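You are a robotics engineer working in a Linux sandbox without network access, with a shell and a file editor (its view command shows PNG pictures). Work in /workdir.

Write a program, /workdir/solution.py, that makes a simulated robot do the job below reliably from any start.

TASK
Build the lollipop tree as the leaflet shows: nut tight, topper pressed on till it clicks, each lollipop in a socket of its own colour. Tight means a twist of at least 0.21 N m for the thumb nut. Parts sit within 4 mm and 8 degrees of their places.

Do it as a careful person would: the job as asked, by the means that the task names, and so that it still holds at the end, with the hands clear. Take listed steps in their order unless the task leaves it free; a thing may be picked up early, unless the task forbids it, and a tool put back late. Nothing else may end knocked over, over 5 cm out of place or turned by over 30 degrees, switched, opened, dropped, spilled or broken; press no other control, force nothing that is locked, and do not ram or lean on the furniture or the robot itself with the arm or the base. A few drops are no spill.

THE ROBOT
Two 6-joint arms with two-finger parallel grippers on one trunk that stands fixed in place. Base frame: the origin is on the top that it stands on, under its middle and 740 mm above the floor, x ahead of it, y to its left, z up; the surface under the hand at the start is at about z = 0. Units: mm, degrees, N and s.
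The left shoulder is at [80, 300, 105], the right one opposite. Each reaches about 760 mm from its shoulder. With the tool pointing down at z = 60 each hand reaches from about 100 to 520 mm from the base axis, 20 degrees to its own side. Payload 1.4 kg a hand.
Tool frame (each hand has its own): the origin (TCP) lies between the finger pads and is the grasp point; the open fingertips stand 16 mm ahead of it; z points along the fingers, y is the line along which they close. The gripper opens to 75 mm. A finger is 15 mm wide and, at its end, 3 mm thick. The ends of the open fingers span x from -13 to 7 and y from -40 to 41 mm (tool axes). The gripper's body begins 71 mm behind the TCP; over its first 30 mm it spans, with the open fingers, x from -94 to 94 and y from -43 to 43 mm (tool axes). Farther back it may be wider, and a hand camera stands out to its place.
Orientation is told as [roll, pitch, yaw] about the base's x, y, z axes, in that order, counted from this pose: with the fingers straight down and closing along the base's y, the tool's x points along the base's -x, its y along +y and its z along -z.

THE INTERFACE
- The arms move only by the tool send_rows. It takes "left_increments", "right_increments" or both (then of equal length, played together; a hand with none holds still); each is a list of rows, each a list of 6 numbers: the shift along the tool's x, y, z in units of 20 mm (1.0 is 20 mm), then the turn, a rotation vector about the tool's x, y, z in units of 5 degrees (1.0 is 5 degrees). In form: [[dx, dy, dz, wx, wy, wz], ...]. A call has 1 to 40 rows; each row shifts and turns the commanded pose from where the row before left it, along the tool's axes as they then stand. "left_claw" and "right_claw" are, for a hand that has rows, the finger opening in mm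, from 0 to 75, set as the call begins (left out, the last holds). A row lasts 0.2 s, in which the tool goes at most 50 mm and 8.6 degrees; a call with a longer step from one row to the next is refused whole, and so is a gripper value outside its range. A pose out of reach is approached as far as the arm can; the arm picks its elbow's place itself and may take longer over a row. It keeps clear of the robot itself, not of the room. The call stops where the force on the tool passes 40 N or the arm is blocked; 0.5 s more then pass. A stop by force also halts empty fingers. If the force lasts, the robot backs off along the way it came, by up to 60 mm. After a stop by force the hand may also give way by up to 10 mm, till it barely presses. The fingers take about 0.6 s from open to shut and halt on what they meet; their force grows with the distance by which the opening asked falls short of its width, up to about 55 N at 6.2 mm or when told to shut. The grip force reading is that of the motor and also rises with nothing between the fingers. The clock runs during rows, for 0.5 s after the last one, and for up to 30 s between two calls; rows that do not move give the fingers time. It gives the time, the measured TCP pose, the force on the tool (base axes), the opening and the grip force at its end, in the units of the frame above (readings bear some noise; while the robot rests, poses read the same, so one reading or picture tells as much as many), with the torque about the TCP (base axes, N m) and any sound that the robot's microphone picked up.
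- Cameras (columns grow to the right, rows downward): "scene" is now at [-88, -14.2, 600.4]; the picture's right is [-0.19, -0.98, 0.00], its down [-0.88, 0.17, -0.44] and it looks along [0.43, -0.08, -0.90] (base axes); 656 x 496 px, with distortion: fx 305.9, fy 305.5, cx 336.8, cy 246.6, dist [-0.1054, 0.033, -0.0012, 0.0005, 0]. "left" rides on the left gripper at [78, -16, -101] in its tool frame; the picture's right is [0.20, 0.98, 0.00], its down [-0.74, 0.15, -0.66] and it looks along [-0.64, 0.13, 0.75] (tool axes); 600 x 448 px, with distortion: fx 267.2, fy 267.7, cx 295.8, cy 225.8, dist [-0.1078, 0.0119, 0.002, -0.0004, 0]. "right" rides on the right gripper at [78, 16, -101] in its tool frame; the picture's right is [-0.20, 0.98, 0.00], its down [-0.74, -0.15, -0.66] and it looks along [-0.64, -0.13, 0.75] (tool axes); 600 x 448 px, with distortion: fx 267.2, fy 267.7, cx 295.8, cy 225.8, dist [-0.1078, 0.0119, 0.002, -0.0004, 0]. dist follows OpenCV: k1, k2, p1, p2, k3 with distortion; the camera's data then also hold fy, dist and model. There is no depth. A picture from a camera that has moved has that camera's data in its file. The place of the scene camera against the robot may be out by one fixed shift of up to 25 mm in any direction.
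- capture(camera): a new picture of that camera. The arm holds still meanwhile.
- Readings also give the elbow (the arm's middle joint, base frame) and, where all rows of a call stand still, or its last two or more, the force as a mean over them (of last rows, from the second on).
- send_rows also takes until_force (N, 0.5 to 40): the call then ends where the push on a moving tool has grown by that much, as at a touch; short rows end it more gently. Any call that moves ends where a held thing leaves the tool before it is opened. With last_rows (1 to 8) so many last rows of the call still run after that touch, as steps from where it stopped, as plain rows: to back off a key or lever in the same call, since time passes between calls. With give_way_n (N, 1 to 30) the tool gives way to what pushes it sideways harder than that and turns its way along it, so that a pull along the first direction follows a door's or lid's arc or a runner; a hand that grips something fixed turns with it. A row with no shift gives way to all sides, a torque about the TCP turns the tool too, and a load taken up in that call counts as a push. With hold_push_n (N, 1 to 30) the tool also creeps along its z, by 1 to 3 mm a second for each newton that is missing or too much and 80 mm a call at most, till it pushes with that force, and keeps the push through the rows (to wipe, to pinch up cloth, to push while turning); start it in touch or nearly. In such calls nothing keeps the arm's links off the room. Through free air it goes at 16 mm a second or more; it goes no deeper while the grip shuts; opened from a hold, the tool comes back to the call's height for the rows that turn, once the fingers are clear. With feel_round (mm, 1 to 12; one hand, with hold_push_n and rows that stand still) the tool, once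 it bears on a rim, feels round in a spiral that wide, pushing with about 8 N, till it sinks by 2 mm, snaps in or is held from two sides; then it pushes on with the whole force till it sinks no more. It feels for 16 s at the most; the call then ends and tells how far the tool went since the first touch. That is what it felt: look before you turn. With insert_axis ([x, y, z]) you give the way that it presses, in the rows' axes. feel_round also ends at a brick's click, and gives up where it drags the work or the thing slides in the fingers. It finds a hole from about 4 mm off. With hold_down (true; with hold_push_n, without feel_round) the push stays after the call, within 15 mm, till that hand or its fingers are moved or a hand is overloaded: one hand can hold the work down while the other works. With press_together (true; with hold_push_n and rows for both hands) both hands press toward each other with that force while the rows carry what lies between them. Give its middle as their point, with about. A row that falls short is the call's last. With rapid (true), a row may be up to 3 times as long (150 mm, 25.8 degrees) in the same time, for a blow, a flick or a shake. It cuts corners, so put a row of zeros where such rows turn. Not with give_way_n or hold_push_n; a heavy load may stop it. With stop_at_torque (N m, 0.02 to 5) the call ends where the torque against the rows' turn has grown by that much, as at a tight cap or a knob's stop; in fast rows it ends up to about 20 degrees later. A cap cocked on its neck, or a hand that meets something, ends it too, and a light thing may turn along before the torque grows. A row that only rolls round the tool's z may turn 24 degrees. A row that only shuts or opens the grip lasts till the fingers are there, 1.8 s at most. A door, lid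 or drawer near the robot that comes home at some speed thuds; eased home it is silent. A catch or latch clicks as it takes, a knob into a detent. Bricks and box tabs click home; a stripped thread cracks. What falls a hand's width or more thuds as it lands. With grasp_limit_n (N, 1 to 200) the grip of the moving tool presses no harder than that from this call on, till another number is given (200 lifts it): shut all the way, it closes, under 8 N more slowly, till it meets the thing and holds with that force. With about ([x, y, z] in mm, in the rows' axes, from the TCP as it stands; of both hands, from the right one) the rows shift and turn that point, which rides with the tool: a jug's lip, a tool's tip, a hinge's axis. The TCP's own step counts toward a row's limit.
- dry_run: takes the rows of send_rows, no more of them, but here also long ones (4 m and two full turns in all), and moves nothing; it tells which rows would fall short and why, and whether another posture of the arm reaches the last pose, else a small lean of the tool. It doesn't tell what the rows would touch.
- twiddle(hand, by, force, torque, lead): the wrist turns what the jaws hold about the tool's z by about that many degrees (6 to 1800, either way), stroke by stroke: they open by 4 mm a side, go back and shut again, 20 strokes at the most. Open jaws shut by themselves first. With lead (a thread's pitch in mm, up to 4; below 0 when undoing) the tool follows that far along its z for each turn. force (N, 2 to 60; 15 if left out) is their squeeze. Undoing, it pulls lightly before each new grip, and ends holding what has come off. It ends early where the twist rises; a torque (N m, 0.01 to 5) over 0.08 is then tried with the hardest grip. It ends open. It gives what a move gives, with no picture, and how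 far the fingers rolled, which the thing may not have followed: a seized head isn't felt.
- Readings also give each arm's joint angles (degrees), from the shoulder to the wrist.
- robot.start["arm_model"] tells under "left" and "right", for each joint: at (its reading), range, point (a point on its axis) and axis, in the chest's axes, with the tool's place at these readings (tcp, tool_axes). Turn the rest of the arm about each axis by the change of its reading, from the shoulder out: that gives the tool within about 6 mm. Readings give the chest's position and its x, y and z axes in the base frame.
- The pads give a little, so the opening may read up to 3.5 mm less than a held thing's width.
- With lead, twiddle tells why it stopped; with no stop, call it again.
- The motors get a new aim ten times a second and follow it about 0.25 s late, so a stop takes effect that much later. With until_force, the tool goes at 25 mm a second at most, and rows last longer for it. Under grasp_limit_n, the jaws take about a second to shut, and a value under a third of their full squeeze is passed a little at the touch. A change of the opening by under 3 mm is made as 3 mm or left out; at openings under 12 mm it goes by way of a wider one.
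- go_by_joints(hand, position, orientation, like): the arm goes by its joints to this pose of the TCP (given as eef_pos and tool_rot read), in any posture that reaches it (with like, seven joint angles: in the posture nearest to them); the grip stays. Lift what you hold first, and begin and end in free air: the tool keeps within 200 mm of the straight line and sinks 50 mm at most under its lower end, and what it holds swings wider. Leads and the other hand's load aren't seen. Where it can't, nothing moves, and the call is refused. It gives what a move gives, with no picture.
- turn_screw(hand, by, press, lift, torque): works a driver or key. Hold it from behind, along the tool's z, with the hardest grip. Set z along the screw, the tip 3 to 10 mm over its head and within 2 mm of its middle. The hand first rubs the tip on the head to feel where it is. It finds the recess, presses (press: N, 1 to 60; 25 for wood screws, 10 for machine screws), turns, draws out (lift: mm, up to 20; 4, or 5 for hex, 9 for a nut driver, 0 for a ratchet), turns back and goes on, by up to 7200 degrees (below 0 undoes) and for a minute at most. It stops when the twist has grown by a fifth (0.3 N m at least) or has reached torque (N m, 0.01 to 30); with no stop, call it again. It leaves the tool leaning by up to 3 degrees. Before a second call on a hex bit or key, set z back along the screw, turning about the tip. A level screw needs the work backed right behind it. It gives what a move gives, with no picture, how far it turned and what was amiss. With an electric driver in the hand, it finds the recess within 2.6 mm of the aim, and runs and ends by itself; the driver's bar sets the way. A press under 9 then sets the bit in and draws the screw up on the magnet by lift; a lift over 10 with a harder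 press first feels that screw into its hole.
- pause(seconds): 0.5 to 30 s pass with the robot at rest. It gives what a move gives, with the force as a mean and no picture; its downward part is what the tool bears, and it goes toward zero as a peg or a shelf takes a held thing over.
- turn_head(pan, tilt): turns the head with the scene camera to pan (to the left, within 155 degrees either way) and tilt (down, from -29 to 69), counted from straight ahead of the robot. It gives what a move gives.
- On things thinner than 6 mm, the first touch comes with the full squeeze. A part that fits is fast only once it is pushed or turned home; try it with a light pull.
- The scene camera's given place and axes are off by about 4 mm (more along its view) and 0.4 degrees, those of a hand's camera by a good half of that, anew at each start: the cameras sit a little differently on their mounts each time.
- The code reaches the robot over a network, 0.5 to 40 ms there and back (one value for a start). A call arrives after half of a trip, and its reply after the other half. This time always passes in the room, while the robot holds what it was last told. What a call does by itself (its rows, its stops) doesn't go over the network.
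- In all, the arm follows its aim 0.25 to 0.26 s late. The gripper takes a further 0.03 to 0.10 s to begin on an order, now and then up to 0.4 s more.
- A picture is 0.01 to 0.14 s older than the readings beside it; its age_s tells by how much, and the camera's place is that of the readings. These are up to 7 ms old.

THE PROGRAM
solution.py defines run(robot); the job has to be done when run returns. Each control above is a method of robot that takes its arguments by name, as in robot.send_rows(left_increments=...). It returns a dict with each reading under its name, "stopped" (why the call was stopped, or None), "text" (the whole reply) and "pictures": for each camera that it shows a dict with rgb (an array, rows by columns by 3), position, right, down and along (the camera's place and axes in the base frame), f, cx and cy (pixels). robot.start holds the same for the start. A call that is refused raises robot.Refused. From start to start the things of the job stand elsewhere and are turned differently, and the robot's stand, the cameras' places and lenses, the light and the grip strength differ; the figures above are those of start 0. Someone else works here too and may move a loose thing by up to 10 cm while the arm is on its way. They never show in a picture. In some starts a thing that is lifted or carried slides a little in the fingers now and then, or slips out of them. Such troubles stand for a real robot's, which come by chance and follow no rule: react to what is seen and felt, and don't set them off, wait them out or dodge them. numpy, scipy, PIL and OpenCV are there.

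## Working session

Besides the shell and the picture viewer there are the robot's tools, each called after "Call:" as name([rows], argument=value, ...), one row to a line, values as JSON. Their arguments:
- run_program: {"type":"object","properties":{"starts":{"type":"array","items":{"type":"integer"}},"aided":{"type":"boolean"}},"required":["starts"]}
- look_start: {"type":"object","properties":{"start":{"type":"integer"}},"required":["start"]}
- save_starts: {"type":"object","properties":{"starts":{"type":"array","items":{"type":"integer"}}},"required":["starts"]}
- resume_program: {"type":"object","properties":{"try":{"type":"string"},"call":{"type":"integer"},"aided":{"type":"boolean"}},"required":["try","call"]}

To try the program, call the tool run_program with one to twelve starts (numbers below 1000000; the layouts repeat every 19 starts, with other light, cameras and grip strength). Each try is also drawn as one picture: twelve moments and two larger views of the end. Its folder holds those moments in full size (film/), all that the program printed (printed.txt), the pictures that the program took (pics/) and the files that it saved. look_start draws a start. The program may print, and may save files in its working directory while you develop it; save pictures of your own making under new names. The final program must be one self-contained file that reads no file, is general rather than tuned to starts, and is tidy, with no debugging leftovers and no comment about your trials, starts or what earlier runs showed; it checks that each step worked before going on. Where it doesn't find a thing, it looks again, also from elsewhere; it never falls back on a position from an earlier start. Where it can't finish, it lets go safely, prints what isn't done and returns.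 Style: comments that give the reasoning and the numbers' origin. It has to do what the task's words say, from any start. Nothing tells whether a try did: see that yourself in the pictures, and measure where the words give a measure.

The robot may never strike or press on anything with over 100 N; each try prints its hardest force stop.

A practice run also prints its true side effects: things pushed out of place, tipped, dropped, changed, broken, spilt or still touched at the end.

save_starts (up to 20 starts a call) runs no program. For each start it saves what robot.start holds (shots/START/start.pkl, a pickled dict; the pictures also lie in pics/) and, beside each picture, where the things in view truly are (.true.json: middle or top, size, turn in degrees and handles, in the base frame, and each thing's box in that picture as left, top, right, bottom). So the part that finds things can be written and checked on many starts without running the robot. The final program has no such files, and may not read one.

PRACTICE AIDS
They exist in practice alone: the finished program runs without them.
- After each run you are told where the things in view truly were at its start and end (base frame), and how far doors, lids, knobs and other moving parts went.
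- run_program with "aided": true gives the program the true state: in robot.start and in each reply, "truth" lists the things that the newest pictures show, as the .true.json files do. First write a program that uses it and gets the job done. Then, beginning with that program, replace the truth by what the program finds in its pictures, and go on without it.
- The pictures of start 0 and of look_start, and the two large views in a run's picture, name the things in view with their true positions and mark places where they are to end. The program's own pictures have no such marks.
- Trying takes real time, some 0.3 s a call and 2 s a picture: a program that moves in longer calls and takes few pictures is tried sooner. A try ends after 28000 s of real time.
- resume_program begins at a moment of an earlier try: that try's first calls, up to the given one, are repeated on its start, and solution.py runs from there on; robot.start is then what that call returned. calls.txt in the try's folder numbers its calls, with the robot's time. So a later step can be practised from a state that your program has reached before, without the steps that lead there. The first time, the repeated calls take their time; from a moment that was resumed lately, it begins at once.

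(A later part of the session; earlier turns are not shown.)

Call:
run_program(starts=[133,42,26,28,30,31,35,36,152,39,51,56])

```text
start 133: the program ran to its end; ended at 2253 s after 1275 calls; force stops 6, the hardest at 40 N; side effects: none; picture: runs/061_start133/film.png
truly, at the start (base frame, mm): short sleeve middle [485.0, 202.0, 11.0], turned -13.0 degrees; long sleeve middle [312.0, 422.0, 23.0], turned -7.0 degrees; large tier middle [325.0, 115.0, 15.0], turned -89.0 degrees; small tier middle [324.0, -253.0, 15.0], turned 13.0 degrees; red lollipop middle [141.0, -32.0, 9.0], turned 76.0 degrees; yellow lollipop middle [273.0, -493.0, 9.0], turned 78.0 degrees; red lollipop middle [259.0, -555.0, 9.0], turned 91.0 degrees; yellow lollipop middle [348.0, 326.0, 51.0], turned 108.0 degrees; red lollipop middle [180.0, -387.0, 9.0], turned 151.0 degrees; yellow lollipop middle [453.0, -32.0, 9.0], turned -5.0 degrees; red lollipop middle [167.0, 216.0, 9.0], turned -56.0 degrees; yellow lollipop middle [495.0, 290.0, 9.0], turned 19.0 degrees; green lollipop middle [130.0, -134.0, 9.0], turned -158.0 degrees; purple lollipop middle [82.0, 62.0, 9.0], turned 15.0 degrees; orange lollipop middle [112.0, -498.0, 9.0], turned -120.0 degrees; green lollipop middle [424.0, 395.0, 9.0], turned -146.0 degrees
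truly, at the end (base frame, mm): large tier middle [311.0, -74.0, 59.0], turned -94.0 degrees; small tier middle [310.0, -74.0, 120.0], turned 84.0 degrees; red lollipop middle [317.0, 11.0, 94.0], turned 72.0 degrees; yellow lollipop middle [246.0, -130.0, 94.0], turned 102.0 degrees; red lollipop middle [305.0, -159.0, 94.0], turned 85.0 degrees; yellow lollipop middle [255.0, -10.0, 94.0], turned 103.0 degrees; red lollipop middle [395.0, -80.0, 94.0], turned 137.0 degrees; yellow lollipop middle [367.0, -138.0, 94.0], turned 144.0 degrees; red lollipop middle [226.0, -68.0, 94.0], turned 32.0 degrees; yellow lollipop middle [375.0, -18.0, 94.0], turned 21.0 degrees; green lollipop middle [305.0, -129.0, 155.0], turned 97.0 degrees; purple lollipop middle [266.0, -42.0, 155.0], turned 34.0 degrees; orange lollipop middle [361.0, -51.0, 155.0], turned 127.0 degrees; green lollipop middle [316.0, -19.0, 155.0], turned 41.0 degrees; purple lollipop middle [355.0, -106.0, 155.0], turned 119.0 degrees; orange lollipop middle [260.0, -97.0, 155.0], turned 114.0 degrees
Trying again: the orange lollipop couldn't be found or taken.
The tree is built.

start 42: the program ran to its end; ended at 2085 s after 1167 calls; force stops 0; side effects: none; picture: runs/061_start42/film.png
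truly, at the start (base frame, mm): short sleeve middle [194.0, -10.0, 11.0], turned -178.0 degrees; long sleeve middle [559.0, 236.0, 23.0], turned 157.0 degrees; large tier middle [312.0, 3.0, 15.0], turned 93.0 degrees; small tier middle [271.0, -388.0, 15.0], turned -88.0 degrees; red lollipop middle [412.0, 136.0, 9.0], turned -61.0 degrees; yellow lollipop middle [313.0, -633.0, 9.0], turned -106.0 degrees; red lollipop middle [449.0, -419.0, 9.0], turned 87.0 degrees; yellow lollipop middle [319.0, 346.0, 9.0], turned -70.0 degrees; red lollipop middle [465.0, -307.0, 9.0], turned -15.0 degrees; yellow lollipop middle [101.0, -511.0, 9.0], turned -89.0 degrees; red lollipop middle [497.0, 196.0, 9.0], turned -11.0 degrees; yellow lollipop middle [438.0, 280.0, 9.0], turned -174.0 degrees; green lollipop middle [350.0, -301.0, 9.0], turned 95.0 degrees; purple lollipop middle [541.0, 104.0, 9.0], turned -85.0 degrees; orange lollipop middle [368.0, -398.0, 9.0], turned -175.0 degrees; green lollipop middle [53.0, 132.0, 9.0], turned 56.0 degrees
truly, at the end (base frame, mm): long sleeve middle [312.0, -176.0, 82.0], turned 78.0 degrees; large tier middle [312.0, -175.0, 59.0], turned -91.0 degrees; small tier middle [312.0, -175.0, 120.0], turned 88.0 degrees; red lollipop middle [397.0, -177.0, 94.0], turned 24.0 degrees; yellow lollipop middle [253.0, -114.0, 94.0], turned 147.0 degrees; red lollipop middle [314.0, -90.0, 94.0], turned 118.0 degrees; yellow lollipop middle [374.0, -116.0, 94.0], turned 31.0 degrees; red lollipop middle [311.0, -260.0, 94.0], turned 106.0 degrees; yellow lollipop middle [372.0, -236.0, 94.0], turned 106.0 degrees; red lollipop middle [227.0, -174.0, 94.0], turned -22.0 degrees; yellow lollipop middle [251.0, -234.0, 94.0],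 turned 31.0 degrees; green lollipop middle [314.0, -120.0, 155.0], turned 83.0 degrees; purple lollipop middle [265.0, -146.0, 155.0], turned 60.0 degrees; orange lollipop middle [361.0, -148.0, 155.0], turned 117.0 degrees; green lollipop middle [311.0, -230.0, 155.0], turned 122.0 degrees; purple lollipop middle [359.0, -204.0, 155.0], turned 129.0 degrees
The tree is built.

start 26: the program ran to its end; ended at 2184 s after 1197 calls; force stops 0; side effects: none; picture: runs/061_start26/film.png
truly, at the start (base frame, mm): short sleeve middle [469.0, 509.0, 11.0], turned 121.0 degrees; long sleeve middle [417.0, 323.0, 23.0], turned 100.0 degrees; large tier middle [220.0, 332.0, 15.0], turned 174.0 degrees; small tier middle [285.0, -24.0, 15.0], turned -10.0 degrees; red lollipop middle [543.0, 431.0, 9.0], turned -169.0 degrees; yellow lollipop middle [126.0, -136.0, 9.0], turned 93.0 degrees; red lollipop middle [448.0, -323.0, 9.0], turned 131.0 degrees; yellow lollipop middle [473.0, 379.0, 9.0], turned 0.0 degrees; red lollipop middle [547.0, -178.0, 9.0], turned 133.0 degrees; yellow lollipop middle [148.0, -15.0, 9.0], turned 60.0 degrees; red lollipop middle [423.0, 249.0, 9.0], turned 121.0 degrees; yellow lollipop middle [305.0, 614.0, 9.0], turned 144.0 degrees; green lollipop middle [435.0, -21.0, 9.0], turned 116.0 degrees; purple lollipop middle [175.0, 548.0, 9.0], turned 156.0 degrees; orange lollipop middle [208.0, -346.0, 9.0], turned -26.0 degrees; green lollipop middle [345.0, 238.0, 9.0], turned 44.0 degrees
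truly, at the end (base frame, mm): long sleeve middle [313.0, 125.0, 82.0], turned 20.0 degrees; large tier middle [312.0, 125.0, 59.0], turned -90.0 degrees; small tier middle [312.0, 125.0, 120.0], turned -91.0 degrees; red lollipop middle [312.0, 210.0, 94.0], turned 115.0 degrees; yellow lollipop middle [372.0, 64.0, 94.0], turned 160.0 degrees; red lollipop middle [227.0, 124.0, 94.0], turned -167.0 degrees; yellow lollipop middle [372.0, 185.0, 94.0], turned 39.0 degrees; red lollipop middle [312.0, 40.0, 94.0], turned -175.0 degrees; yellow lollipop middle [252.0, 185.0, 94.0], turned 141.0 degrees; red lollipop middle [397.0, 125.0, 94.0], turned 36.0 degrees; yellow lollipop middle [252.0, 65.0, 94.0], turned 49.0 degrees; green lollipop middle [313.0, 180.0, 155.0], turned 64.0 degrees; purple lollipop middle [360.0, 97.0, 155.0], turned -14.0 degrees; orange lollipop middle [360.0, 152.0, 155.0], turned 179.0 degrees; green lollipop middle [311.0, 70.0, 155.0], turned 74.0 degrees; purple lollipop middle [265.0, 153.0, 155.0], turned 166.0 degrees
The tree is built.

start 28: the program ran to its end; ended at 2377 s after 1310 calls; force stops 0; side effects: none; picture: runs/061_start28/film.png
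truly, at the start (base frame, mm): short sleeve middle [417.0, 474.0, 11.0], turned -165.0 degrees; long sleeve middle [471.0, 99.0, 23.0], turned 82.0 degrees; large tier middle [228.0, 321.0, 15.0], turned -78.0 degrees; small tier middle [161.0, -80.0, 15.0], turned 9.0 degrees; red lollipop middle [520.0, 418.0, 9.0], turned -110.0 degrees; yellow lollipop middle [492.0, -128.0, 9.0], turned -70.0 degrees; red lollipop middle [467.0, -12.0, 9.0], turned 21.0 degrees; yellow lollipop middle [419.0, 603.0, 9.0], turned -53.0 degrees; red lollipop middle [348.0, -336.0, 9.0], turned 47.0 degrees; yellow lollipop middle [225.0, -270.0, 9.0], turned 64.0 degrees; red lollipop middle [131.0, 534.0, 9.0], turned 169.0 degrees; yellow lollipop middle [266.0, 626.0, 8.0], turned -75.0 degrees; green lollipop middle [303.0, -7.0, 9.0], turned 82.0 degrees; purple lollipop middle [400.0, 274.0, 9.0], turned 155.0 degrees; orange lollipop middle [271.0, -147.0, 9.0], turned 76.0 degrees; green lollipop middle [430.0, 325.0, 9.0], turned -122.0 degrees
truly, at the end (base frame, mm): large tier middle [312.0, 125.0, 59.0], turned 89.0 degrees; small tier middle [312.0, 125.0, 120.0], turned 89.0 degrees; red lollipop middle [310.0, 40.0, 94.0], turned 66.0 degrees; yellow lollipop middle [253.0, 187.0, 94.0], turned 147.0 degrees; red lollipop middle [397.0, 123.0, 94.0], turned 140.0 degrees; yellow lollipop middle [371.0, 64.0, 94.0], turned 73.0 degrees; red lollipop middle [227.0, 127.0, 94.0], turned -179.0 degrees; yellow lollipop middle [250.0, 67.0, 94.0], turned 171.0 degrees; red lollipop middle [314.0, 210.0, 94.0], turned 103.0 degrees; yellow lollipop middle [374.0, 184.0, 94.0], turned -146.0 degrees; green lollipop middle [313.0, 180.0, 155.0], turned 156.0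 degrees; purple lollipop middle [265.0, 153.0, 155.0], turned 68.0 degrees; orange lollipop middle [264.0, 98.0, 155.0], turned 166.0 degrees; green lollipop middle [311.0, 69.0, 155.0], turned 37.0 degrees; purple lollipop middle [359.0, 97.0, 155.0], turned 156.0 degrees; orange lollipop middle [361.0, 151.0, 155.0], turned 54.0 degrees
The tree is built.

start 30: the program ran to its end; ended at 2118 s after 1181 calls; force stops 0; side effects: none; picture: runs/061_start30/film.png
truly, at the start (base frame, mm): short sleeve middle [390.0, -58.0, 11.0], turned 7.0 degrees; long sleeve middle [481.0, -52.0, 23.0], turned 132.0 degrees; large tier middle [258.0, 0.0, 15.0], turned 1.0 degrees; small tier middle [297.0, -347.0, 15.0], turned -87.0 degrees; red lollipop middle [514.0, 291.0, 9.0], turned 0.0 degrees; yellow lollipop middle [297.0, -656.0, 9.0], turned -85.0 degrees; red lollipop middle [345.0, -439.0, 9.0], turned 95.0 degrees; yellow lollipop middle [453.0, 68.0, 9.0], turned -86.0 degrees; red lollipop middle [492.0, -260.0, 13.0], turned -51.0 degrees; red lollipop middle [412.0, 148.0, 9.0], turned 24.0 degrees; yellow lollipop middle [220.0, 129.0, 9.0], turned -40.0 degrees; green lollipop middle [170.0, -153.0, 9.0], turned 179.0 degrees; purple lollipop middle [175.0, 200.0, 23.0], turned 129.0 degrees; orange lollipop middle [486.0, -612.0, 9.0], turned -147.0 degrees; green lollipop middle [602.0, 106.0, 9.0], turned -90.0 degrees; purple lollipop middle [166.0, -510.0, 9.0], turned -143.0 degrees
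truly, at the end (base frame, mm): large tier middle [312.0, -175.0, 59.0], turned 89.0 degrees; small tier middle [312.0, -175.0, 120.0], turned -90.0 degrees; red lollipop middle [397.0, -176.0, 94.0], turned 31.0 degrees; yellow lollipop middle [372.0, -236.0, 94.0], turned 147.0 degrees; red lollipop middle [311.0, -260.0, 94.0], turned 65.0 degrees; yellow lollipop middle [372.0, -115.0, 94.0], turned 49.0 degrees; red lollipop middle [313.0, -90.0, 94.0], turned 115.0 degrees; yellow lollipop middle [252.0, -114.0, 94.0], turned 135.0 degrees; red lollipop middle [227.0, -174.0, 94.0], turned -4.0 degrees; yellow lollipop middle [251.0, -235.0, 94.0], turned 18.0 degrees; green lollipop middle [312.0, -230.0, 155.0], turned 107.0 degrees; purple lollipop middle [360.0, -203.0, 155.0], turned -17.0 degrees; orange lollipop middle [360.0, -148.0, 155.0], turned 91.0 degrees; green lollipop middle [312.0, -120.0, 155.0], turned 20.0 degrees; purple lollipop middle [264.0, -148.0, 155.0], turned 135.0 degrees; orange lollipop middle [264.0, -202.0, 155.0], turned 56.0 degrees
Trying again: a straight move leaves the arm's reach.
The tree is built.

start 31: the program ran to its end; ended at 1975 s after 1090 calls; force stops 0; side effects: none; picture: runs/061_start31/film.png
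truly, at the start (base frame, mm): short sleeve middle [435.0, -169.0, 11.0], turned 145.0 degrees; long sleeve middle [347.0, -29.0, 23.0], turned 94.0 degrees; large tier middle [206.0, 44.0, 15.0], turned -168.0 degrees; small tier middle [212.0, -390.0, 15.0], turned 14.0 degrees; red lollipop middle [378.0, 80.0, 9.0], turned 101.0 degrees; yellow lollipop middle [307.0, -634.0, 9.0], turned -93.0 degrees; red lollipop middle [448.0, -634.0, 9.0], turned 166.0 degrees; yellow lollipop middle [493.0, 210.0, 9.0], turned -6.0 degrees; red lollipop middle [454.0, -470.0, 9.0], turned 179.0 degrees; red lollipop middle [436.0, -44.0, 9.0], turned 26.0 degrees; yellow lollipop middle [164.0, 181.0, 9.0], turned 172.0 degrees; green lollipop middle [190.0, -148.0, 9.0], turned -176.0 degrees; purple lollipop middle [348.0, 310.0, 9.0], turned 142.0 degrees; orange lollipop middle [58.0, -460.0, 9.0], turned 38.0 degrees; green lollipop middle [539.0, 112.0, 9.0], turned -91.0 degrees; purple lollipop middle [165.0, -631.0, 9.0], turned -106.0 degrees
truly, at the end (base frame, mm): large tier middle [312.0, -175.0, 59.0], turned -91.0 degrees; small tier middle [312.0, -175.0, 120.0], turned 89.0 degrees; red lollipop middle [313.0, -90.0, 94.0], turned 52.0 degrees; yellow lollipop middle [372.0, -236.0, 94.0], turned 109.0 degrees; red lollipop middle [397.0, -176.0, 94.0], turned 52.0 degrees; yellow lollipop middle [252.0, -114.0, 94.0], turned -23.0 degrees; red lollipop middle [311.0, -260.0, 94.0], turned 105.0 degrees; yellow lollipop middle [373.0, -116.0, 94.0], turned 30.0 degrees; red lollipop middle [227.0, -173.0, 94.0], turned 166.0 degrees; yellow lollipop middle [251.0, -234.0, 94.0], turned 23.0 degrees; green lollipop middle [311.0, -230.0, 155.0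], turned 78.0 degrees; purple lollipop middle [265.0, -147.0, 155.0], turned 26.0 degrees; orange lollipop middle [264.0, -202.0, 155.0], turned 78.0 degrees; green lollipop middle [313.0, -120.0, 155.0], turned 19.0 degrees; purple lollipop middle [359.0, -204.0, 155.0], turned 105.0 degrees; orange lollipop middle [360.0, -149.0, 155.0], turned 176.0 degrees
The tree is built.

start 35: the program ran to its end; ended at 2150 s after 1182 calls; force stops 0; side effects: none; picture: runs/061_start35/film.png
truly, at the start (base frame, mm): short sleeve middle [104.0, -21.0, 11.0], turned 68.0 degrees; long sleeve middle [516.0, 321.0, 23.0], turned -75.0 degrees; large tier middle [308.0, 114.0, 15.0], turned -89.0 degrees; small tier middle [207.0, -295.0, 15.0], turned 89.0 degrees; red lollipop middle [338.0, 238.0, 8.0], turned 72.0 degrees; yellow lollipop middle [505.0, -357.0, 9.0], turned 134.0 degrees; red lollipop middle [400.0, -554.0, 9.0], turned 107.0 degrees; yellow lollipop middle [215.0, 292.0, 9.0], turned -5.0 degrees; red lollipop middle [465.0, -128.0, 9.0], turned 41.0 degrees; yellow lollipop middle [284.0, -188.0, 9.0], turned -35.0 degrees; red lollipop middle [143.0, 87.0, 9.0], turned -173.0 degrees; yellow lollipop middle [367.0, 391.0, 9.0], turned 76.0 degrees; green lollipop middle [565.0, -440.0, 9.0], turned -85.0 degrees; purple lollipop middle [483.0, 234.0, 9.0], turned 92.0 degrees; orange lollipop middle [123.0, -141.0, 9.0], turned 177.0 degrees; green lollipop middle [444.0, 174.0, 9.0], turned 129.0 degrees
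truly, at the end (base frame, mm): large tier middle [312.0, -75.0, 59.0], turned -89.0 degrees; small tier middle [312.0, -75.0, 120.0], turned 88.0 degrees; red lollipop middle [397.0, -73.0, 94.0], turned 20.0 degrees; yellow lollipop middle [251.0, -15.0, 94.0], turned 122.0 degrees; red lollipop middle [313.0, -160.0, 94.0], turned 86.0 degrees; yellow lollipop middle [253.0, -136.0, 94.0], turned 32.0 degrees; red lollipop middle [311.0, 10.0, 94.0], turned 122.0 degrees; yellow lollipop middle [371.0, -14.0, 94.0], turned 109.0 degrees; red lollipop middle [227.0, -77.0, 94.0], turned -24.0 degrees; yellow lollipop middle [374.0, -134.0, 94.0], turned 6.0 degrees; green lollipop middle [314.0, -20.0, 155.0], turned 109.0 degrees; purple lollipop middle [266.0, -45.0, 155.0], turned 4.0 degrees; orange lollipop middle [361.0, -49.0, 155.0], turned 100.0 degrees; green lollipop middle [310.0, -130.0, 155.0], turned 86.0 degrees; purple lollipop middle [359.0, -104.0, 155.0], turned 122.0 degrees; orange lollipop middle [263.0, -101.0, 155.0], turned 150.0 degrees
The tree is built.

start 36: the program ran to its end; ended at 2098 s after 1190 calls; force stops 0; side effects: none; picture: runs/061_start36/film.png
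truly, at the start (base frame, mm): short sleeve middle [446.0, 247.0, 11.0], turned -78.0 degrees; long sleeve middle [460.0, 448.0, 23.0], turned -34.0 degrees; large tier middle [337.0, 445.0, 15.0], turned -87.0 degrees; small tier middle [302.0, 13.0, 15.0], turned 165.0 degrees; red lollipop middle [536.0, 557.0, 9.0], turned -54.0 degrees; yellow lollipop middle [558.0, -99.0, 9.0], turned 123.0 degrees; red lollipop middle [452.0, -25.0, 9.0], turned 86.0 degrees; yellow lollipop middle [540.0, 638.0, 9.0], turned -90.0 degrees; red lollipop middle [454.0, -74.0, 9.0], turned 40.0 degrees; yellow lollipop middle [490.0, 82.0, 9.0], turned -21.0 degrees; red lollipop middle [456.0, 336.0, 9.0], turned -179.0 degrees; yellow lollipop middle [177.0, 272.0, 9.0], turned -154.0 degrees; green lollipop middle [424.0, -274.0, 9.0], turned 52.0 degrees; purple lollipop middle [188.0, 678.0, 9.0], turned 84.0 degrees; orange lollipop middle [418.0, 108.0, 9.0], turned 92.0 degrees; green lollipop middle [99.0, 434.0, 9.0], turned -129.0 degrees
truly, at the end (base frame, mm): large tier middle [311.0, 226.0, 59.0], turned 86.0 degrees; small tier middle [311.0, 226.0, 120.0], turned -94.0 degrees; red lollipop middle [305.0, 141.0, 94.0], turned 103.0 degrees; yellow lollipop middle [366.0, 162.0, 94.0], turned 90.0 degrees; red lollipop middle [396.0, 221.0, 94.0], turned 118.0 degrees; yellow lollipop middle [247.0, 170.0, 94.0], turned 86.0 degrees; red lollipop middle [226.0, 233.0, 94.0], turned 168.0 degrees; yellow lollipop middle [375.0, 282.0, 94.0], turned 40.0 degrees; red lollipop middle [316.0, 311.0, 94.0], turned 97.0 degrees; yellow lollipop middle [255.0, 291.0, 94.0], turned 133.0 degrees; green lollipop middle [307.0, 171.0, 155.0], turned 130.0 degrees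; purple lollipop middle [265.0, 257.0, 155.0], turned 117.0 degrees; orange lollipop middle [360.0, 250.0, 155.0], turned 64.0 degrees; green lollipop middle [315.0, 281.0, 155.0], turned 116.0 degrees; purple lollipop middle [356.0, 195.0, 155.0], turned 71.0 degrees; orange lollipop middle [261.0, 202.0, 155.0], turned 152.0 degrees
The tree is built.

start 152: the program ran to its end; ended at 2525 s after 1394 calls; force stops 6, the hardest at 40 N; side effects: none; picture: runs/061_start152/film.png
truly, at the start (base frame, mm): short sleeve middle [485.0, 202.0, 11.0], turned -13.0 degrees; long sleeve middle [312.0, 422.0, 23.0], turned -7.0 degrees; large tier middle [325.0, 115.0, 15.0], turned -89.0 degrees; small tier middle [324.0, -253.0, 15.0], turned 13.0 degrees; red lollipop middle [141.0, -32.0, 9.0], turned 76.0 degrees; yellow lollipop middle [273.0, -493.0, 9.0], turned 78.0 degrees; red lollipop middle [259.0, -555.0, 9.0], turned 91.0 degrees; yellow lollipop middle [348.0, 326.0, 51.0], turned 108.0 degrees; red lollipop middle [180.0, -387.0, 9.0], turned 151.0 degrees; yellow lollipop middle [453.0, -32.0, 9.0], turned -5.0 degrees; red lollipop middle [167.0, 216.0, 9.0], turned -56.0 degrees; yellow lollipop middle [495.0, 290.0, 9.0], turned 19.0 degrees; green lollipop middle [130.0, -134.0, 9.0], turned -158.0 degrees; purple lollipop middle [82.0, 62.0, 9.0], turned 15.0 degrees; orange lollipop middle [112.0, -498.0, 9.0], turned -120.0 degrees; green lollipop middle [424.0, 395.0, 9.0], turned -146.0 degrees
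truly, at the end (base frame, mm): large tier middle [312.0, -75.0, 59.0], turned -90.0 degrees; small tier middle [312.0, -75.0, 120.0], turned 90.0 degrees; red lollipop middle [227.0, -75.0, 94.0], turned 21.0 degrees; yellow lollipop middle [372.0, -14.0, 94.0], turned 88.0 degrees; red lollipop middle [312.0, -160.0, 94.0], turned 103.0 degrees; yellow lollipop middle [251.0, -15.0, 94.0], turned -174.0 degrees; red lollipop middle [397.0, -74.0, 94.0], turned 152.0 degrees; yellow lollipop middle [372.0, -135.0, 94.0], turned 147.0 degrees; red lollipop middle [312.0, 10.0, 94.0], turned 20.0 degrees; yellow lollipop middle [252.0, -135.0, 94.0], turned 17.0 degrees; green lollipop middle [312.0, -130.0, 155.0], turned 111.0 degrees; purple lollipop middle [264.0, -47.0, 155.0], turned 12.0 degrees; orange lollipop middle [360.0, -47.0, 155.0], turned 115.0 degrees; green lollipop middle [312.0, -20.0, 155.0], turned 8.0 degrees; purple lollipop middle [360.0, -102.0, 155.0], turned 156.0 degrees; orange lollipop middle [264.0, -102.0, 155.0], turned 160.0 degrees
Trying again: the green lollipop doesn't go into its place.
Trying again: the orange lollipop couldn't be found or taken.
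Trying again: the purple lollipop doesn't go into its place.
The tree is built.

start 39: the program ran to its end; ended at 1529 s after 416 calls; force stops 0; side effects: none; picture: runs/061_start39/film.png
truly, at the start (base frame, mm): short sleeve middle [444.0, -15.0, 11.0], turned 132.0 degrees; long sleeve middle [458.0, 39.0, 23.0], turned 174.0 degrees; large tier middle [302.0, 40.0, 15.0], turned -90.0 degrees; small tier middle [279.0, -363.0, 15.0], turned -2.0 degrees; red lollipop middle [222.0, 326.0, 9.0], turned 124.0 degrees; yellow lollipop middle [107.0, -451.0, 9.0], turned 173.0 degrees; red lollipop middle [450.0, -247.0, 9.0], turned -73.0 degrees; yellow lollipop middle [150.0, 66.0, 9.0], turned 105.0 degrees; red lollipop middle [451.0, -640.0, 9.0], turned -72.0 degrees; yellow lollipop middle [394.0, -340.0, 9.0], turned 62.0 degrees; red lollipop middle [319.0, 321.0, 9.0], turned 34.0 degrees; yellow lollipop middle [135.0, 175.0, 9.0], turned -46.0 degrees; green lollipop middle [296.0, -662.0, 9.0], turned -81.0 degrees; purple lollipop middle [453.0, 279.0, 9.0], turned 6.0 degrees; orange lollipop middle [144.0, -558.0, 9.0], turned 52.0 degrees; green lollipop middle [475.0, 141.0, 9.0], turned -67.0 degrees
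truly, at the end (base frame, mm): large tier middle [312.0, -175.0, 59.0], turned -88.0 degrees; small tier middle [312.0, -175.0, 120.0], turned -90.0 degrees; red lollipop middle [222.0, 326.0, 9.0], turned 124.0 degrees; red lollipop middle [450.0, -247.0, 9.0], turned -73.0 degrees; yellow lollipop middle [150.0, 66.0, 9.0], turned 105.0 degrees; red lollipop middle [451.0, -640.0, 9.0], turned -72.0 degrees; yellow lollipop middle [394.0, -340.0, 9.0], turned 62.0 degrees; red lollipop middle [319.0, 321.0, 9.0], turned 34.0 degrees; yellow lollipop middle [135.0, 175.0, 9.0], turned -46.0 degrees; green lollipop middle [296.0, -662.0, 9.0], turned -81.0 degrees; purple lollipop middle [453.0, 279.0, 9.0], turned 6.0 degrees; orange lollipop middle [144.0, -558.0, 9.0], turned 52.0 degrees; green lollipop middle [475.0, 141.0, 9.0], turned -67.0 degrees; purple lollipop middle [523.0, -528.0, 9.0], turned 89.0 degrees; orange lollipop middle [219.0, 12.0, 8.0], turned -77.0 degrees; thumb nut middle [123.0, -206.0, 7.0], turned 41.0 degrees
Trying again: the nut couldn't be found or taken.
Trying again: the nut couldn't be found or taken.
Trying again: the controller keeps the arm from going there.
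Trying again: the nut couldn't be found or taken.
Trying again: the nut couldn't be found or taken.
Giving up: the nut couldn't be found or taken.
Not done: the nut; the topper; the lower lollipops; the upper lollipops

start 51: the program ran to its end; ended at 2424 s after 1361 calls; force stops 0; side effects: none; picture: runs/061_start51/film.png
truly, at the start (base frame, mm): short sleeve middle [468.0, 395.0, 11.0], turned -61.0 degrees; long sleeve middle [446.0, 48.0, 23.0], turned 111.0 degrees; large tier middle [234.0, 330.0, 15.0], turned -65.0 degrees; small tier middle [229.0, -63.0, 15.0], turned -167.0 degrees; red lollipop middle [423.0, 453.0, 9.0], turned 101.0 degrees; yellow lollipop middle [424.0, -289.0, 9.0], turned -89.0 degrees; red lollipop middle [265.0, -329.0, 9.0], turned -16.0 degrees; yellow lollipop middle [324.0, 480.0, 51.0], turned -90.0 degrees; red lollipop middle [436.0, -208.0, 8.0], turned 2.0 degrees; yellow lollipop middle [377.0, -141.0, 8.0], turned 75.0 degrees; red lollipop middle [289.0, 645.0, 9.0], turned 54.0 degrees; yellow lollipop middle [158.0, 502.0, 8.0], turned 130.0 degrees; green lollipop middle [348.0, -64.0, 9.0], turned 174.0 degrees; purple lollipop middle [153.0, 583.0, 9.0], turned 140.0 degrees; orange lollipop middle [579.0, -100.0, 9.0], turned 130.0 degrees; green lollipop middle [469.0, 553.0, 9.0], turned -157.0 degrees
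truly, at the end (base frame, mm): large tier middle [312.0, 125.0, 59.0], turned 87.0 degrees; small tier middle [312.0, 125.0, 120.0], turned -91.0 degrees; red lollipop middle [308.0, 40.0, 94.0], turned 79.0 degrees; yellow lollipop middle [249.0, 68.0, 94.0], turned 177.0 degrees; red lollipop middle [397.0, 122.0, 94.0], turned 152.0 degrees; yellow lollipop middle [375.0, 183.0, 94.0], turned 137.0 degrees; red lollipop middle [227.0, 129.0, 94.0], turned 141.0 degrees; yellow lollipop middle [254.0, 188.0, 94.0], turned 108.0 degrees; red lollipop middle [316.0, 210.0, 94.0], turned 103.0 degrees; yellow lollipop middle [370.0, 63.0, 94.0], turned 107.0 degrees; green lollipop middle [311.0, 70.0, 155.0], turned 138.0 degrees; purple lollipop middle [265.0, 153.0, 155.0], turned 31.0 degrees; orange lollipop middle [264.0, 98.0, 155.0], turned -157.0 degrees; green lollipop middle [312.0, 180.0, 155.0], turned 65.0 degrees; purple lollipop middle [359.0, 96.0, 155.0], turned -145.0 degrees; orange lollipop middle [360.0, 152.0, 155.0], turned 76.0 degrees
Trying again: the purple lollipop couldn't be found or taken.
The tree is built.

start 56: the program ran to its end; ended at 2221 s after 1200 calls; force stops 0; side effects: none; picture: runs/061_start56/film.png
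truly, at the start (base frame, mm): short sleeve middle [200.0, 148.0, 11.0], turned -70.0 degrees; long sleeve middle [466.0, 299.0, 23.0], turned -71.0 degrees; large tier middle [281.0, 334.0, 15.0], turned 79.0 degrees; small tier middle [292.0, -72.0, 15.0], turned 150.0 degrees; red lollipop middle [156.0, 645.0, 9.0], turned 104.0 degrees; yellow lollipop middle [412.0, -133.0, 9.0], turned -120.0 degrees; red lollipop middle [467.0, -47.0, 9.0], turned -96.0 degrees; yellow lollipop middle [465.0, 246.0, 9.0], turned -95.0 degrees; red lollipop middle [512.0, -212.0, 8.0], turned -103.0 degrees; yellow lollipop middle [122.0, 115.0, 9.0], turned 8.0 degrees; red lollipop middle [476.0, 514.0, 9.0], turned 96.0 degrees; yellow lollipop middle [454.0, 419.0, 9.0], turned -142.0 degrees; green lollipop middle [414.0, 15.0, 9.0], turned 108.0 degrees; purple lollipop middle [539.0, 427.0, 9.0], turned -178.0 degrees; orange lollipop middle [492.0, -108.0, 9.0], turned -71.0 degrees; green lollipop middle [156.0, 507.0, 9.0], turned -144.0 degrees
truly, at the end (base frame, mm): large tier middle [312.0, 125.0, 59.0], turned -93.0 degrees; small tier middle [312.0, 125.0, 120.0], turned 87.0 degrees; red lollipop middle [227.0, 129.0, 94.0], turned -19.0 degrees; yellow lollipop middle [255.0, 188.0, 94.0], turned 159.0 degrees; red lollipop middle [316.0, 210.0, 94.0], turned 85.0 degrees; yellow lollipop middle [249.0, 68.0, 94.0], turned 63.0 degrees; red lollipop middle [397.0, 120.0, 94.0], turned -45.0 degrees; yellow lollipop middle [375.0, 182.0, 94.0], turned 29.0 degrees; red lollipop middle [308.0, 40.0, 94.0], turned 86.0 degrees; yellow lollipop middle [370.0, 63.0, 94.0], turned 103.0 degrees; green lollipop middle [310.0, 70.0, 155.0], turned 62.0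 degrees; purple lollipop middle [266.0, 155.0, 155.0], turned 106.0 degrees; orange lollipop middle [361.0, 150.0, 155.0], turned 15.0 degrees; green lollipop middle [314.0, 180.0, 155.0], turned 96.0 degrees; purple lollipop middle [359.0, 96.0, 155.0], turned 119.0 degrees; orange lollipop middle [263.0, 100.0, 155.0], turned 135.0 degrees
The tree is built.
```

```bash
cd /workdir; ls runs/061_start39; awk '/survey/{f=1} f' runs/061_start39/log.txt | tail -60 | cut -c1-230
```

```text
calls.txt
ck_116_largetier.pkl
ck_141_longsleeve.pkl
ck_183_smalltier.pkl
ck_60_survey.pkl
ck_89_shortsleeve.pkl
film
film.png
log.pkl
log.txt
pics
printed.txt
solution.py
233 seen nut 0.62 [ 3.   3.5 -0.1]
235 TROUBLE the nut couldn't be found or taken [('fit', 2728), ('slip_on', 2500), ('fetch', 2321)]
244 tree 0.49 [-0.2  0.2 -0.9  0.1  0.4  1.5]
244 tier 0.5 [ 0.   0.  -1.   0.1  0.3 -0. ]
244 tier 0.61 [-0.7 -0.2 -1.2 -0.3 -0.1 -2.1]
247 seen nut 0.85 [-4.6 -2.5  0.2]
250 seen nut 0.39 [ 0.7 -1.  -0.1]
250 lost ['nut']
263 seen nut 0.91 [-0.2 -0.  -0.6]
269 seen nut 0.69 [ 2.8  2.4 -0.3]
274 seen nut 0.52 [-4.1 -0.4  0.2]
274 lost ['yellow lollipop']
284 seen nut 0.0 [0.  0.  0.3]
284 lost ['nut']
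298 seen nut 0.92 [ 1.6 -0.2 -0.3]
302 seen nut 0.05 [-2.9  0.3 -0.1]
302 lost ['nut']
309 TROUBLE the nut couldn't be found or taken [('fit', 2728), ('slip_on', 2500), ('fetch', 2321)]
319 tree 0.5 [ 0.   0.  -0.7 -0.3  0.2 -0.1]
319 tier 0.5 [ 0.   0.  -0.6 -0.3  0.2  0. ]
319 tier 0.67 [ 0.7  0.1 -0.3 -0.2  0.1  0.3]
322 seen nut 0.81 [-0.5  0.7 -0.7]
328 seen nut 0.68 [ 5.8  1.8 -0.2]
333 seen nut 0.89 [-5.7 -2.   0.2]
335 TROUBLE the controller keeps the arm from going there [('fit', 2728), ('slip_on', 2500), ('fetch', 2316), ('shift_aside', 2224), ('pick', 2149), ('reach', 2116), ('travel', 1647), ('go', 681)]
345 tree 0.61 [ 0.4  0.1  0.5 -0.4 -0.9 -0.1]
345 tier 0.6 [-0.1  0.   0.3 -0.3 -0.7 -0. ]
345 tier 0.55 [-0.3 -0.2  0.9 -0.1 -0.3  0.4]
349 seen nut 0.6 [ 0.1  1.3 -0.1]
354 seen nut 0.02 [-1.5 -0.6  0.1]
354 lost ['nut']
363 seen nut 0.38 [0.5 0.4 0.1]
363 lost ['nut']
371 seen nut 0.95 [-0.3  0.1 -0.3]
376 seen nut 0.71 [ 2.1  2.6 -0.3]
381 seen nut 0.0 [-0.3  0.3  0.3]
381 lost ['nut']
390 seen orange lollipop 0.78 [ 0.8  0.4 -0. ]
396 shut True 0 [0. 0. 1.] 25.5 [-0.3  0.1 -0.  -0.1 -0.2 -0. ] [ 0.9  0.  -0.2]
405 laid [184.2   2.3  13.1] 0.5
405 TROUBLE the nut couldn't be found or taken [('fit', 2728), ('slip_on', 2500), ('fetch', 2321)]
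415 tree 0.54 [ 0.2  0.3  0.6 -0.1  0.5  1.5]
415 tier 0.55 [ 0.   0.   0.5  0.   0.3 -0. ]
415 tier 0.63 [ 0.2  0.5  0.2  0.2 -0.3 -0.4]
415 TROUBLE the nut couldn't be found or taken [('fit', 2728), ('slip_on', 2500), ('fetch', 2321)]
415 GAVE UP Traceback (most recent call last):
  File "solution.py", line 2833, in main
    job.build()
    ~~~~~~~~~^^
  File "solution.py", line 2813, in build
    step()
    ~~~~^^
  File "solution.py", line 2752, in fasten
    self.attempt(self.fit, Goal(nut(), self.tree[0], shift(THREAD_TOP * Z), STUD_TOP + 4 - THREAD_TOP, (0, 12)))
    ~~~~~~~~~~~~^^^^^^^^^^^^^^^^^^^^^^^^^^^^^^^^^^^^^^^^^^^^^^^^^^^^^^^^^^^^^^^^^^^^^^^^^^^^^^^^^^^^^^^^^^^^^^^^
  File "solution.py", line 2718, in attempt
    raise Trouble(reason)
<run_path>.Trouble: the nut couldn't be found or taken

416 end 2844 cpu 743 rss 407
```

```bash
cd /workdir; for s in 133 152 51 30; do echo "=== $s"; grep -B14 -A6 "TROUBLE" runs/061_start$s/log.txt | grep -v "  view\| view \| off " | cut -c1-210; done
```

```text
=== 133
993 sits green lollipop 86 0.42 [-0.6  3.3 -0.8  0.   0.   0. ]
993 ck_993_lollipop.pkl clock 1742 real 3497
998 seen orange lollipop 0.94 [-0.4 -0.2  0. ]
1002 seen orange lollipop 0.96 [-0.6 -0.4  0. ]
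1006 seen orange lollipop 0.95 [0.3 0.4 0. ]
1011 seen orange lollipop 0.94 [ 0.  -0.5 -0. ]
1015 seen orange lollipop 0.96 [0.  0.1 0. ]
1021 seen orange lollipop 0.94 [-0.1  0.1 -0. ]
1025 seen orange lollipop 0.95 [0.2 0.1 0. ]
1030 seen orange lollipop 0.79 [ 1.  -0.6 -0.1]
1036 shut True 0 [0. 0. 1.] 25.6 [ 0.6  0.8  0.1 -0.1  0.1  0.2] [-0.1 -0.1  0.2]
1043 laid [  97.6 -508.7   13.1] 0.5
1043 TROUBLE the orange lollipop couldn't be found or taken [('fit', 2728), ('plant', 2521), ('fetch', 2321)]
1054 tree 0.62 [-0.3  0.1  1.3 -0.5 -0.  -0.2]
1054 tier 0.63 [-0.   0.1  1.2 -0.3 -0.   0. ]
1054 tier 0.76 [ 0.6  0.   0.7 -0.1 -0.1 -0.8]
1057 seen orange lollipop 0.9 [-1.1 -3.2  0. ]
1061 shut True 0 [0. 0. 1.] 25.1 [-0.2 -0.5  1.   0.3 -0.1  0.1] [-0.5  0.4 -0.1]
1063 held 1.02 [ 0.4  1.6 -0.8] [-0.2 -0.1  0.2] 25.1
=== 152
984 watch 103 0.48 [-75.7 211.   59. ]
986 held 0.23 [-0.6 -0.7 -0.3] [ 0.1 -1.2 -0.3] 25.2
987 bring green lollipop right 25.0 0.0 71.18
990 watch 101 0.77 [-78.2 168.5 123.1]
992 held 0.27 [ 0.3 -0.4 -0.8] [-0.1 -1.1  0.3] 25.2
993 bring green lollipop right 25.0 0.0 71.18
997 watch 101 0.76 [-94.9 197.1  84.6]
999 held 0.26 [ 0.1 -0.6  0.1] [ 0.1 -0.6 -0.2] 25.2
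1000 TROUBLE the green lollipop doesn't go into its place [('fit', 2728), ('plant', 2547)]
1009 laid [215.3 149.1  13.1] 0.5
1019 tree 0.65 [ 0.4  0.2  0.3 -0.4 -0.1  0.1]
1019 tier 0.64 [-0.   0.   0.1 -0.2 -0.1  0. ]
1019 tier 0.79 [ 0.2 -0.1  0.3 -0.1 -0.2 -0.3]
1022 seen green lollipop 0.87 [-1.7  1.5 -0. ]
1028 shut True 0 [0. 0. 1.] 24.8 [-0.3 -0.1  0.2 -0.1  0.   0.2] [ 0.6  0.2 -0.3]
--
1056 sits green lollipop 83 0.54 [-1.8  3.3 -0.8  0.  -0.  -0. ]
1056 ck_1056_lollipop.pkl clock 1908 real 3802
1061 seen orange lollipop 0.93 [-0.3 -0.4  0.1]
1065 seen orange lollipop 0.93 [-0.1 -0.7  0. ]
1069 seen orange lollipop 0.94 [0.  0.2 0. ]
1074 seen orange lollipop 0.95 [-0.1 -0.2 -0. ]
1078 seen orange lollipop 0.93 [0.1 0.3 0. ]
1083 seen orange lollipop 0.93 [ 0.  0. -0.]
1087 seen orange lollipop 0.93 [-0.1  0.1  0. ]
1092 seen orange lollipop 0.85 [ 0.6  0.1 -0. ]
1098 shut True 0 [0. 0. 1.] 25.5 [-0.4 -0.1 -1.1  0.2 -0.5  0. ] [ 0.4 -0.4 -0.7]
1105 laid [  91.2 -503.8   13.1] 0.5
1105 TROUBLE the orange lollipop couldn't be found or taken [('fit', 2728), ('plant', 2521), ('fetch', 2321)]
1115 tree 0.69 [ 0.  -0.  -0.  -0.3 -0.2  0.2]
1115 tier 0.67 [-0.   0.  -0.  -0.3 -0.1  0. ]
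1115 tier 0.67 [-0.2  0.1  0.1  0.2  0.3 -0. ]
1119 seen orange lollipop 0.92 [-2.5  2.9  0. ]
1122 shut True 0 [0. 0. 1.] 24.8 [-0.5  0.7  0.8 -0.1 -0.   0.2] [-0.1  0.8  0.7]
1124 held 1.02 [ 0.9 -0.2 -0.7] [ 0.  0. -0.] 24.8
--
1290 lower -1 0 [ 0.7 -0.8 -0.8  0.1  0.1 -0.2] [-0.7  1.1  1.4]
1292 held 0.29 [ 0.6 -0.7  2. ] [ 0.7  0.8 -1.4] 25.2
1293 bring purple lollipop left 25.0 0.0 63.65
1297 watch 72 0.78 [-110.5 -186.8   51.2]
1299 held 0.29 [-0.2  0.6  1.6] [ 0.3  0.7 -0.6] 25.2
1300 bring purple lollipop left 25.0 0.0 63.65
1303 watch 64 0.81 [-174.2  -73.5   44.5]
1305 held 0.29 [0.1 1.4 0.3] [ 0.3  0.7 -0.6] 25.2
1306 TROUBLE the purple lollipop doesn't go into its place [('fit', 2728), ('plant', 2547)]
1315 laid [177.7 112.1  13.1] 0.5
1324 tree 0.55 [-0.7 -0.2  0.7  0.1  0.5 -0.3]
1324 tier 0.57 [ 0.1  0.   0.6  0.1  0.2 -0. ]
1324 tier 0.47 [-0.2  0.3  0.7 -0.  -0.1  0. ]
1328 seen purple lollipop 0.91 [-1.7 -1.3 -0. ]
1334 shut True 0 [0. 0. 1.] 24.8 [-0.8 -0.4  0.2  0.   0.1  0.2] [-0.8 -0.5 -0.1]
=== 51
1227 sits orange lollipop 89 0.46 [-1.7 -2.8  0.6 -0.   0.   0. ]
1227 ck_1227_lollipop.pkl clock 2177 real 4387
1231 seen purple lollipop 0.95 [-1.3  1.3  0.1]
1237 shut True 0 [0. 0. 1.] 25.1 [-0.7  0.1 -0.6 -0.1  0.1 -0.1] [-0.4  0.5 -0.2]
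1246 laid [ 93.4 519.8  13.1] 0.5
1249 seen purple lollipop 0.94 [ 3.7 -2.6  0. ]
1254 seen purple lollipop 0.94 [ 0.2  0.1 -0. ]
1258 seen purple lollipop 0.94 [ 0.1 -0.1  0. ]
1262 seen purple lollipop 0.9 [-0.9  0.1 -0. ]
1266 seen purple lollipop 0.93 [ 0.8 -0.4  0. ]
1270 seen purple lollipop 0.91 [ 0.1  0.3 -0. ]
1275 seen purple lollipop 0.84 [-1.9 -1.7 -0. ]
1278 shut True 0 [0. 0. 1.] 25.1 [ 0.1 -0.1  0.8  0.1 -0.1  0.1] [0.4 0.4 1. ]
1285 laid [176.3 499.5  13.1] 0.5
1285 TROUBLE the purple lollipop couldn't be found or taken [('fit', 2728), ('plant', 2521), ('fetch', 2321)]
1294 tree 0.61 [ 0.4  1.2  1.4  0.1  0.3 -0.1]
1294 tier 0.62 [ 0.1 -0.   1.3  0.   0.2 -0. ]
1294 tier 0.5 [ 0.6  0.2  1.  -0.1  0.3  0.5]
1298 seen purple lollipop 0.91 [ 0.5 -0.7  0. ]
1302 shut True 0 [0. 0. 1.] 25.1 [-0.1 -0.3  0.7 -0.   0.1 -0.3] [ 0.  -0.6  0.5]
1304 held 1.01 [ 0.9 -0.3 -1.5] [-0.1  0.   0.1] 25.1
=== 30
758 held 0.58 [ 0.1 -0.4 -0.5] [-0.  -0.2  0. ] 25.0
763 lower 13 0 [-0.8  0.9 -1.2 -0.3  0.1  0.2] [ 0.3  0.1 -0.7]
764 lower -1 0 [-0.6  0.5 -0.9 -0.4  0.1  0.1] [-1.4  0.1  0.1]
766 held 0.58 [-0.3  0.1 -0.1] [ 0.3 -0.1 -0.4] 25.0
771 sits yellow lollipop 95 0.41 [-1.6 -3.  -0.  -0.  -0.   0. ]
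771 ck_771_lollipop.pkl clock 1381 real 2783
775 seen red lollipop 0.95 [1.1 0.1 0.4]
777 TROUBLE a straight move leaves the arm's reach [('fit', 2728), ('plant', 2521), ('fetch', 2316), ('shift_aside', 2224), ('pick', 2159), ('settle', 564), ('line', 539)]
788 tree 0.62 [-0.2  0.5  0.4  0.  -0.  -0.2]
788 tier 0.63 [ 0.  -0.   0.4  0.   0.   0. ]
788 tier 0.76 [ 0.2  0.   0.7  0.1 -0.3  0.1]
791 seen red lollipop 0.8 [-1.6  1.8  0.9]
795 shut True 0 [0. 0. 1.] 24.6 [-0.7  0.6  1.5 -0.3  0.1  0.3] [ 0.2  0.1 -0.1]
803 laid [ 428.3 -406.2   13.1] 0.5
```

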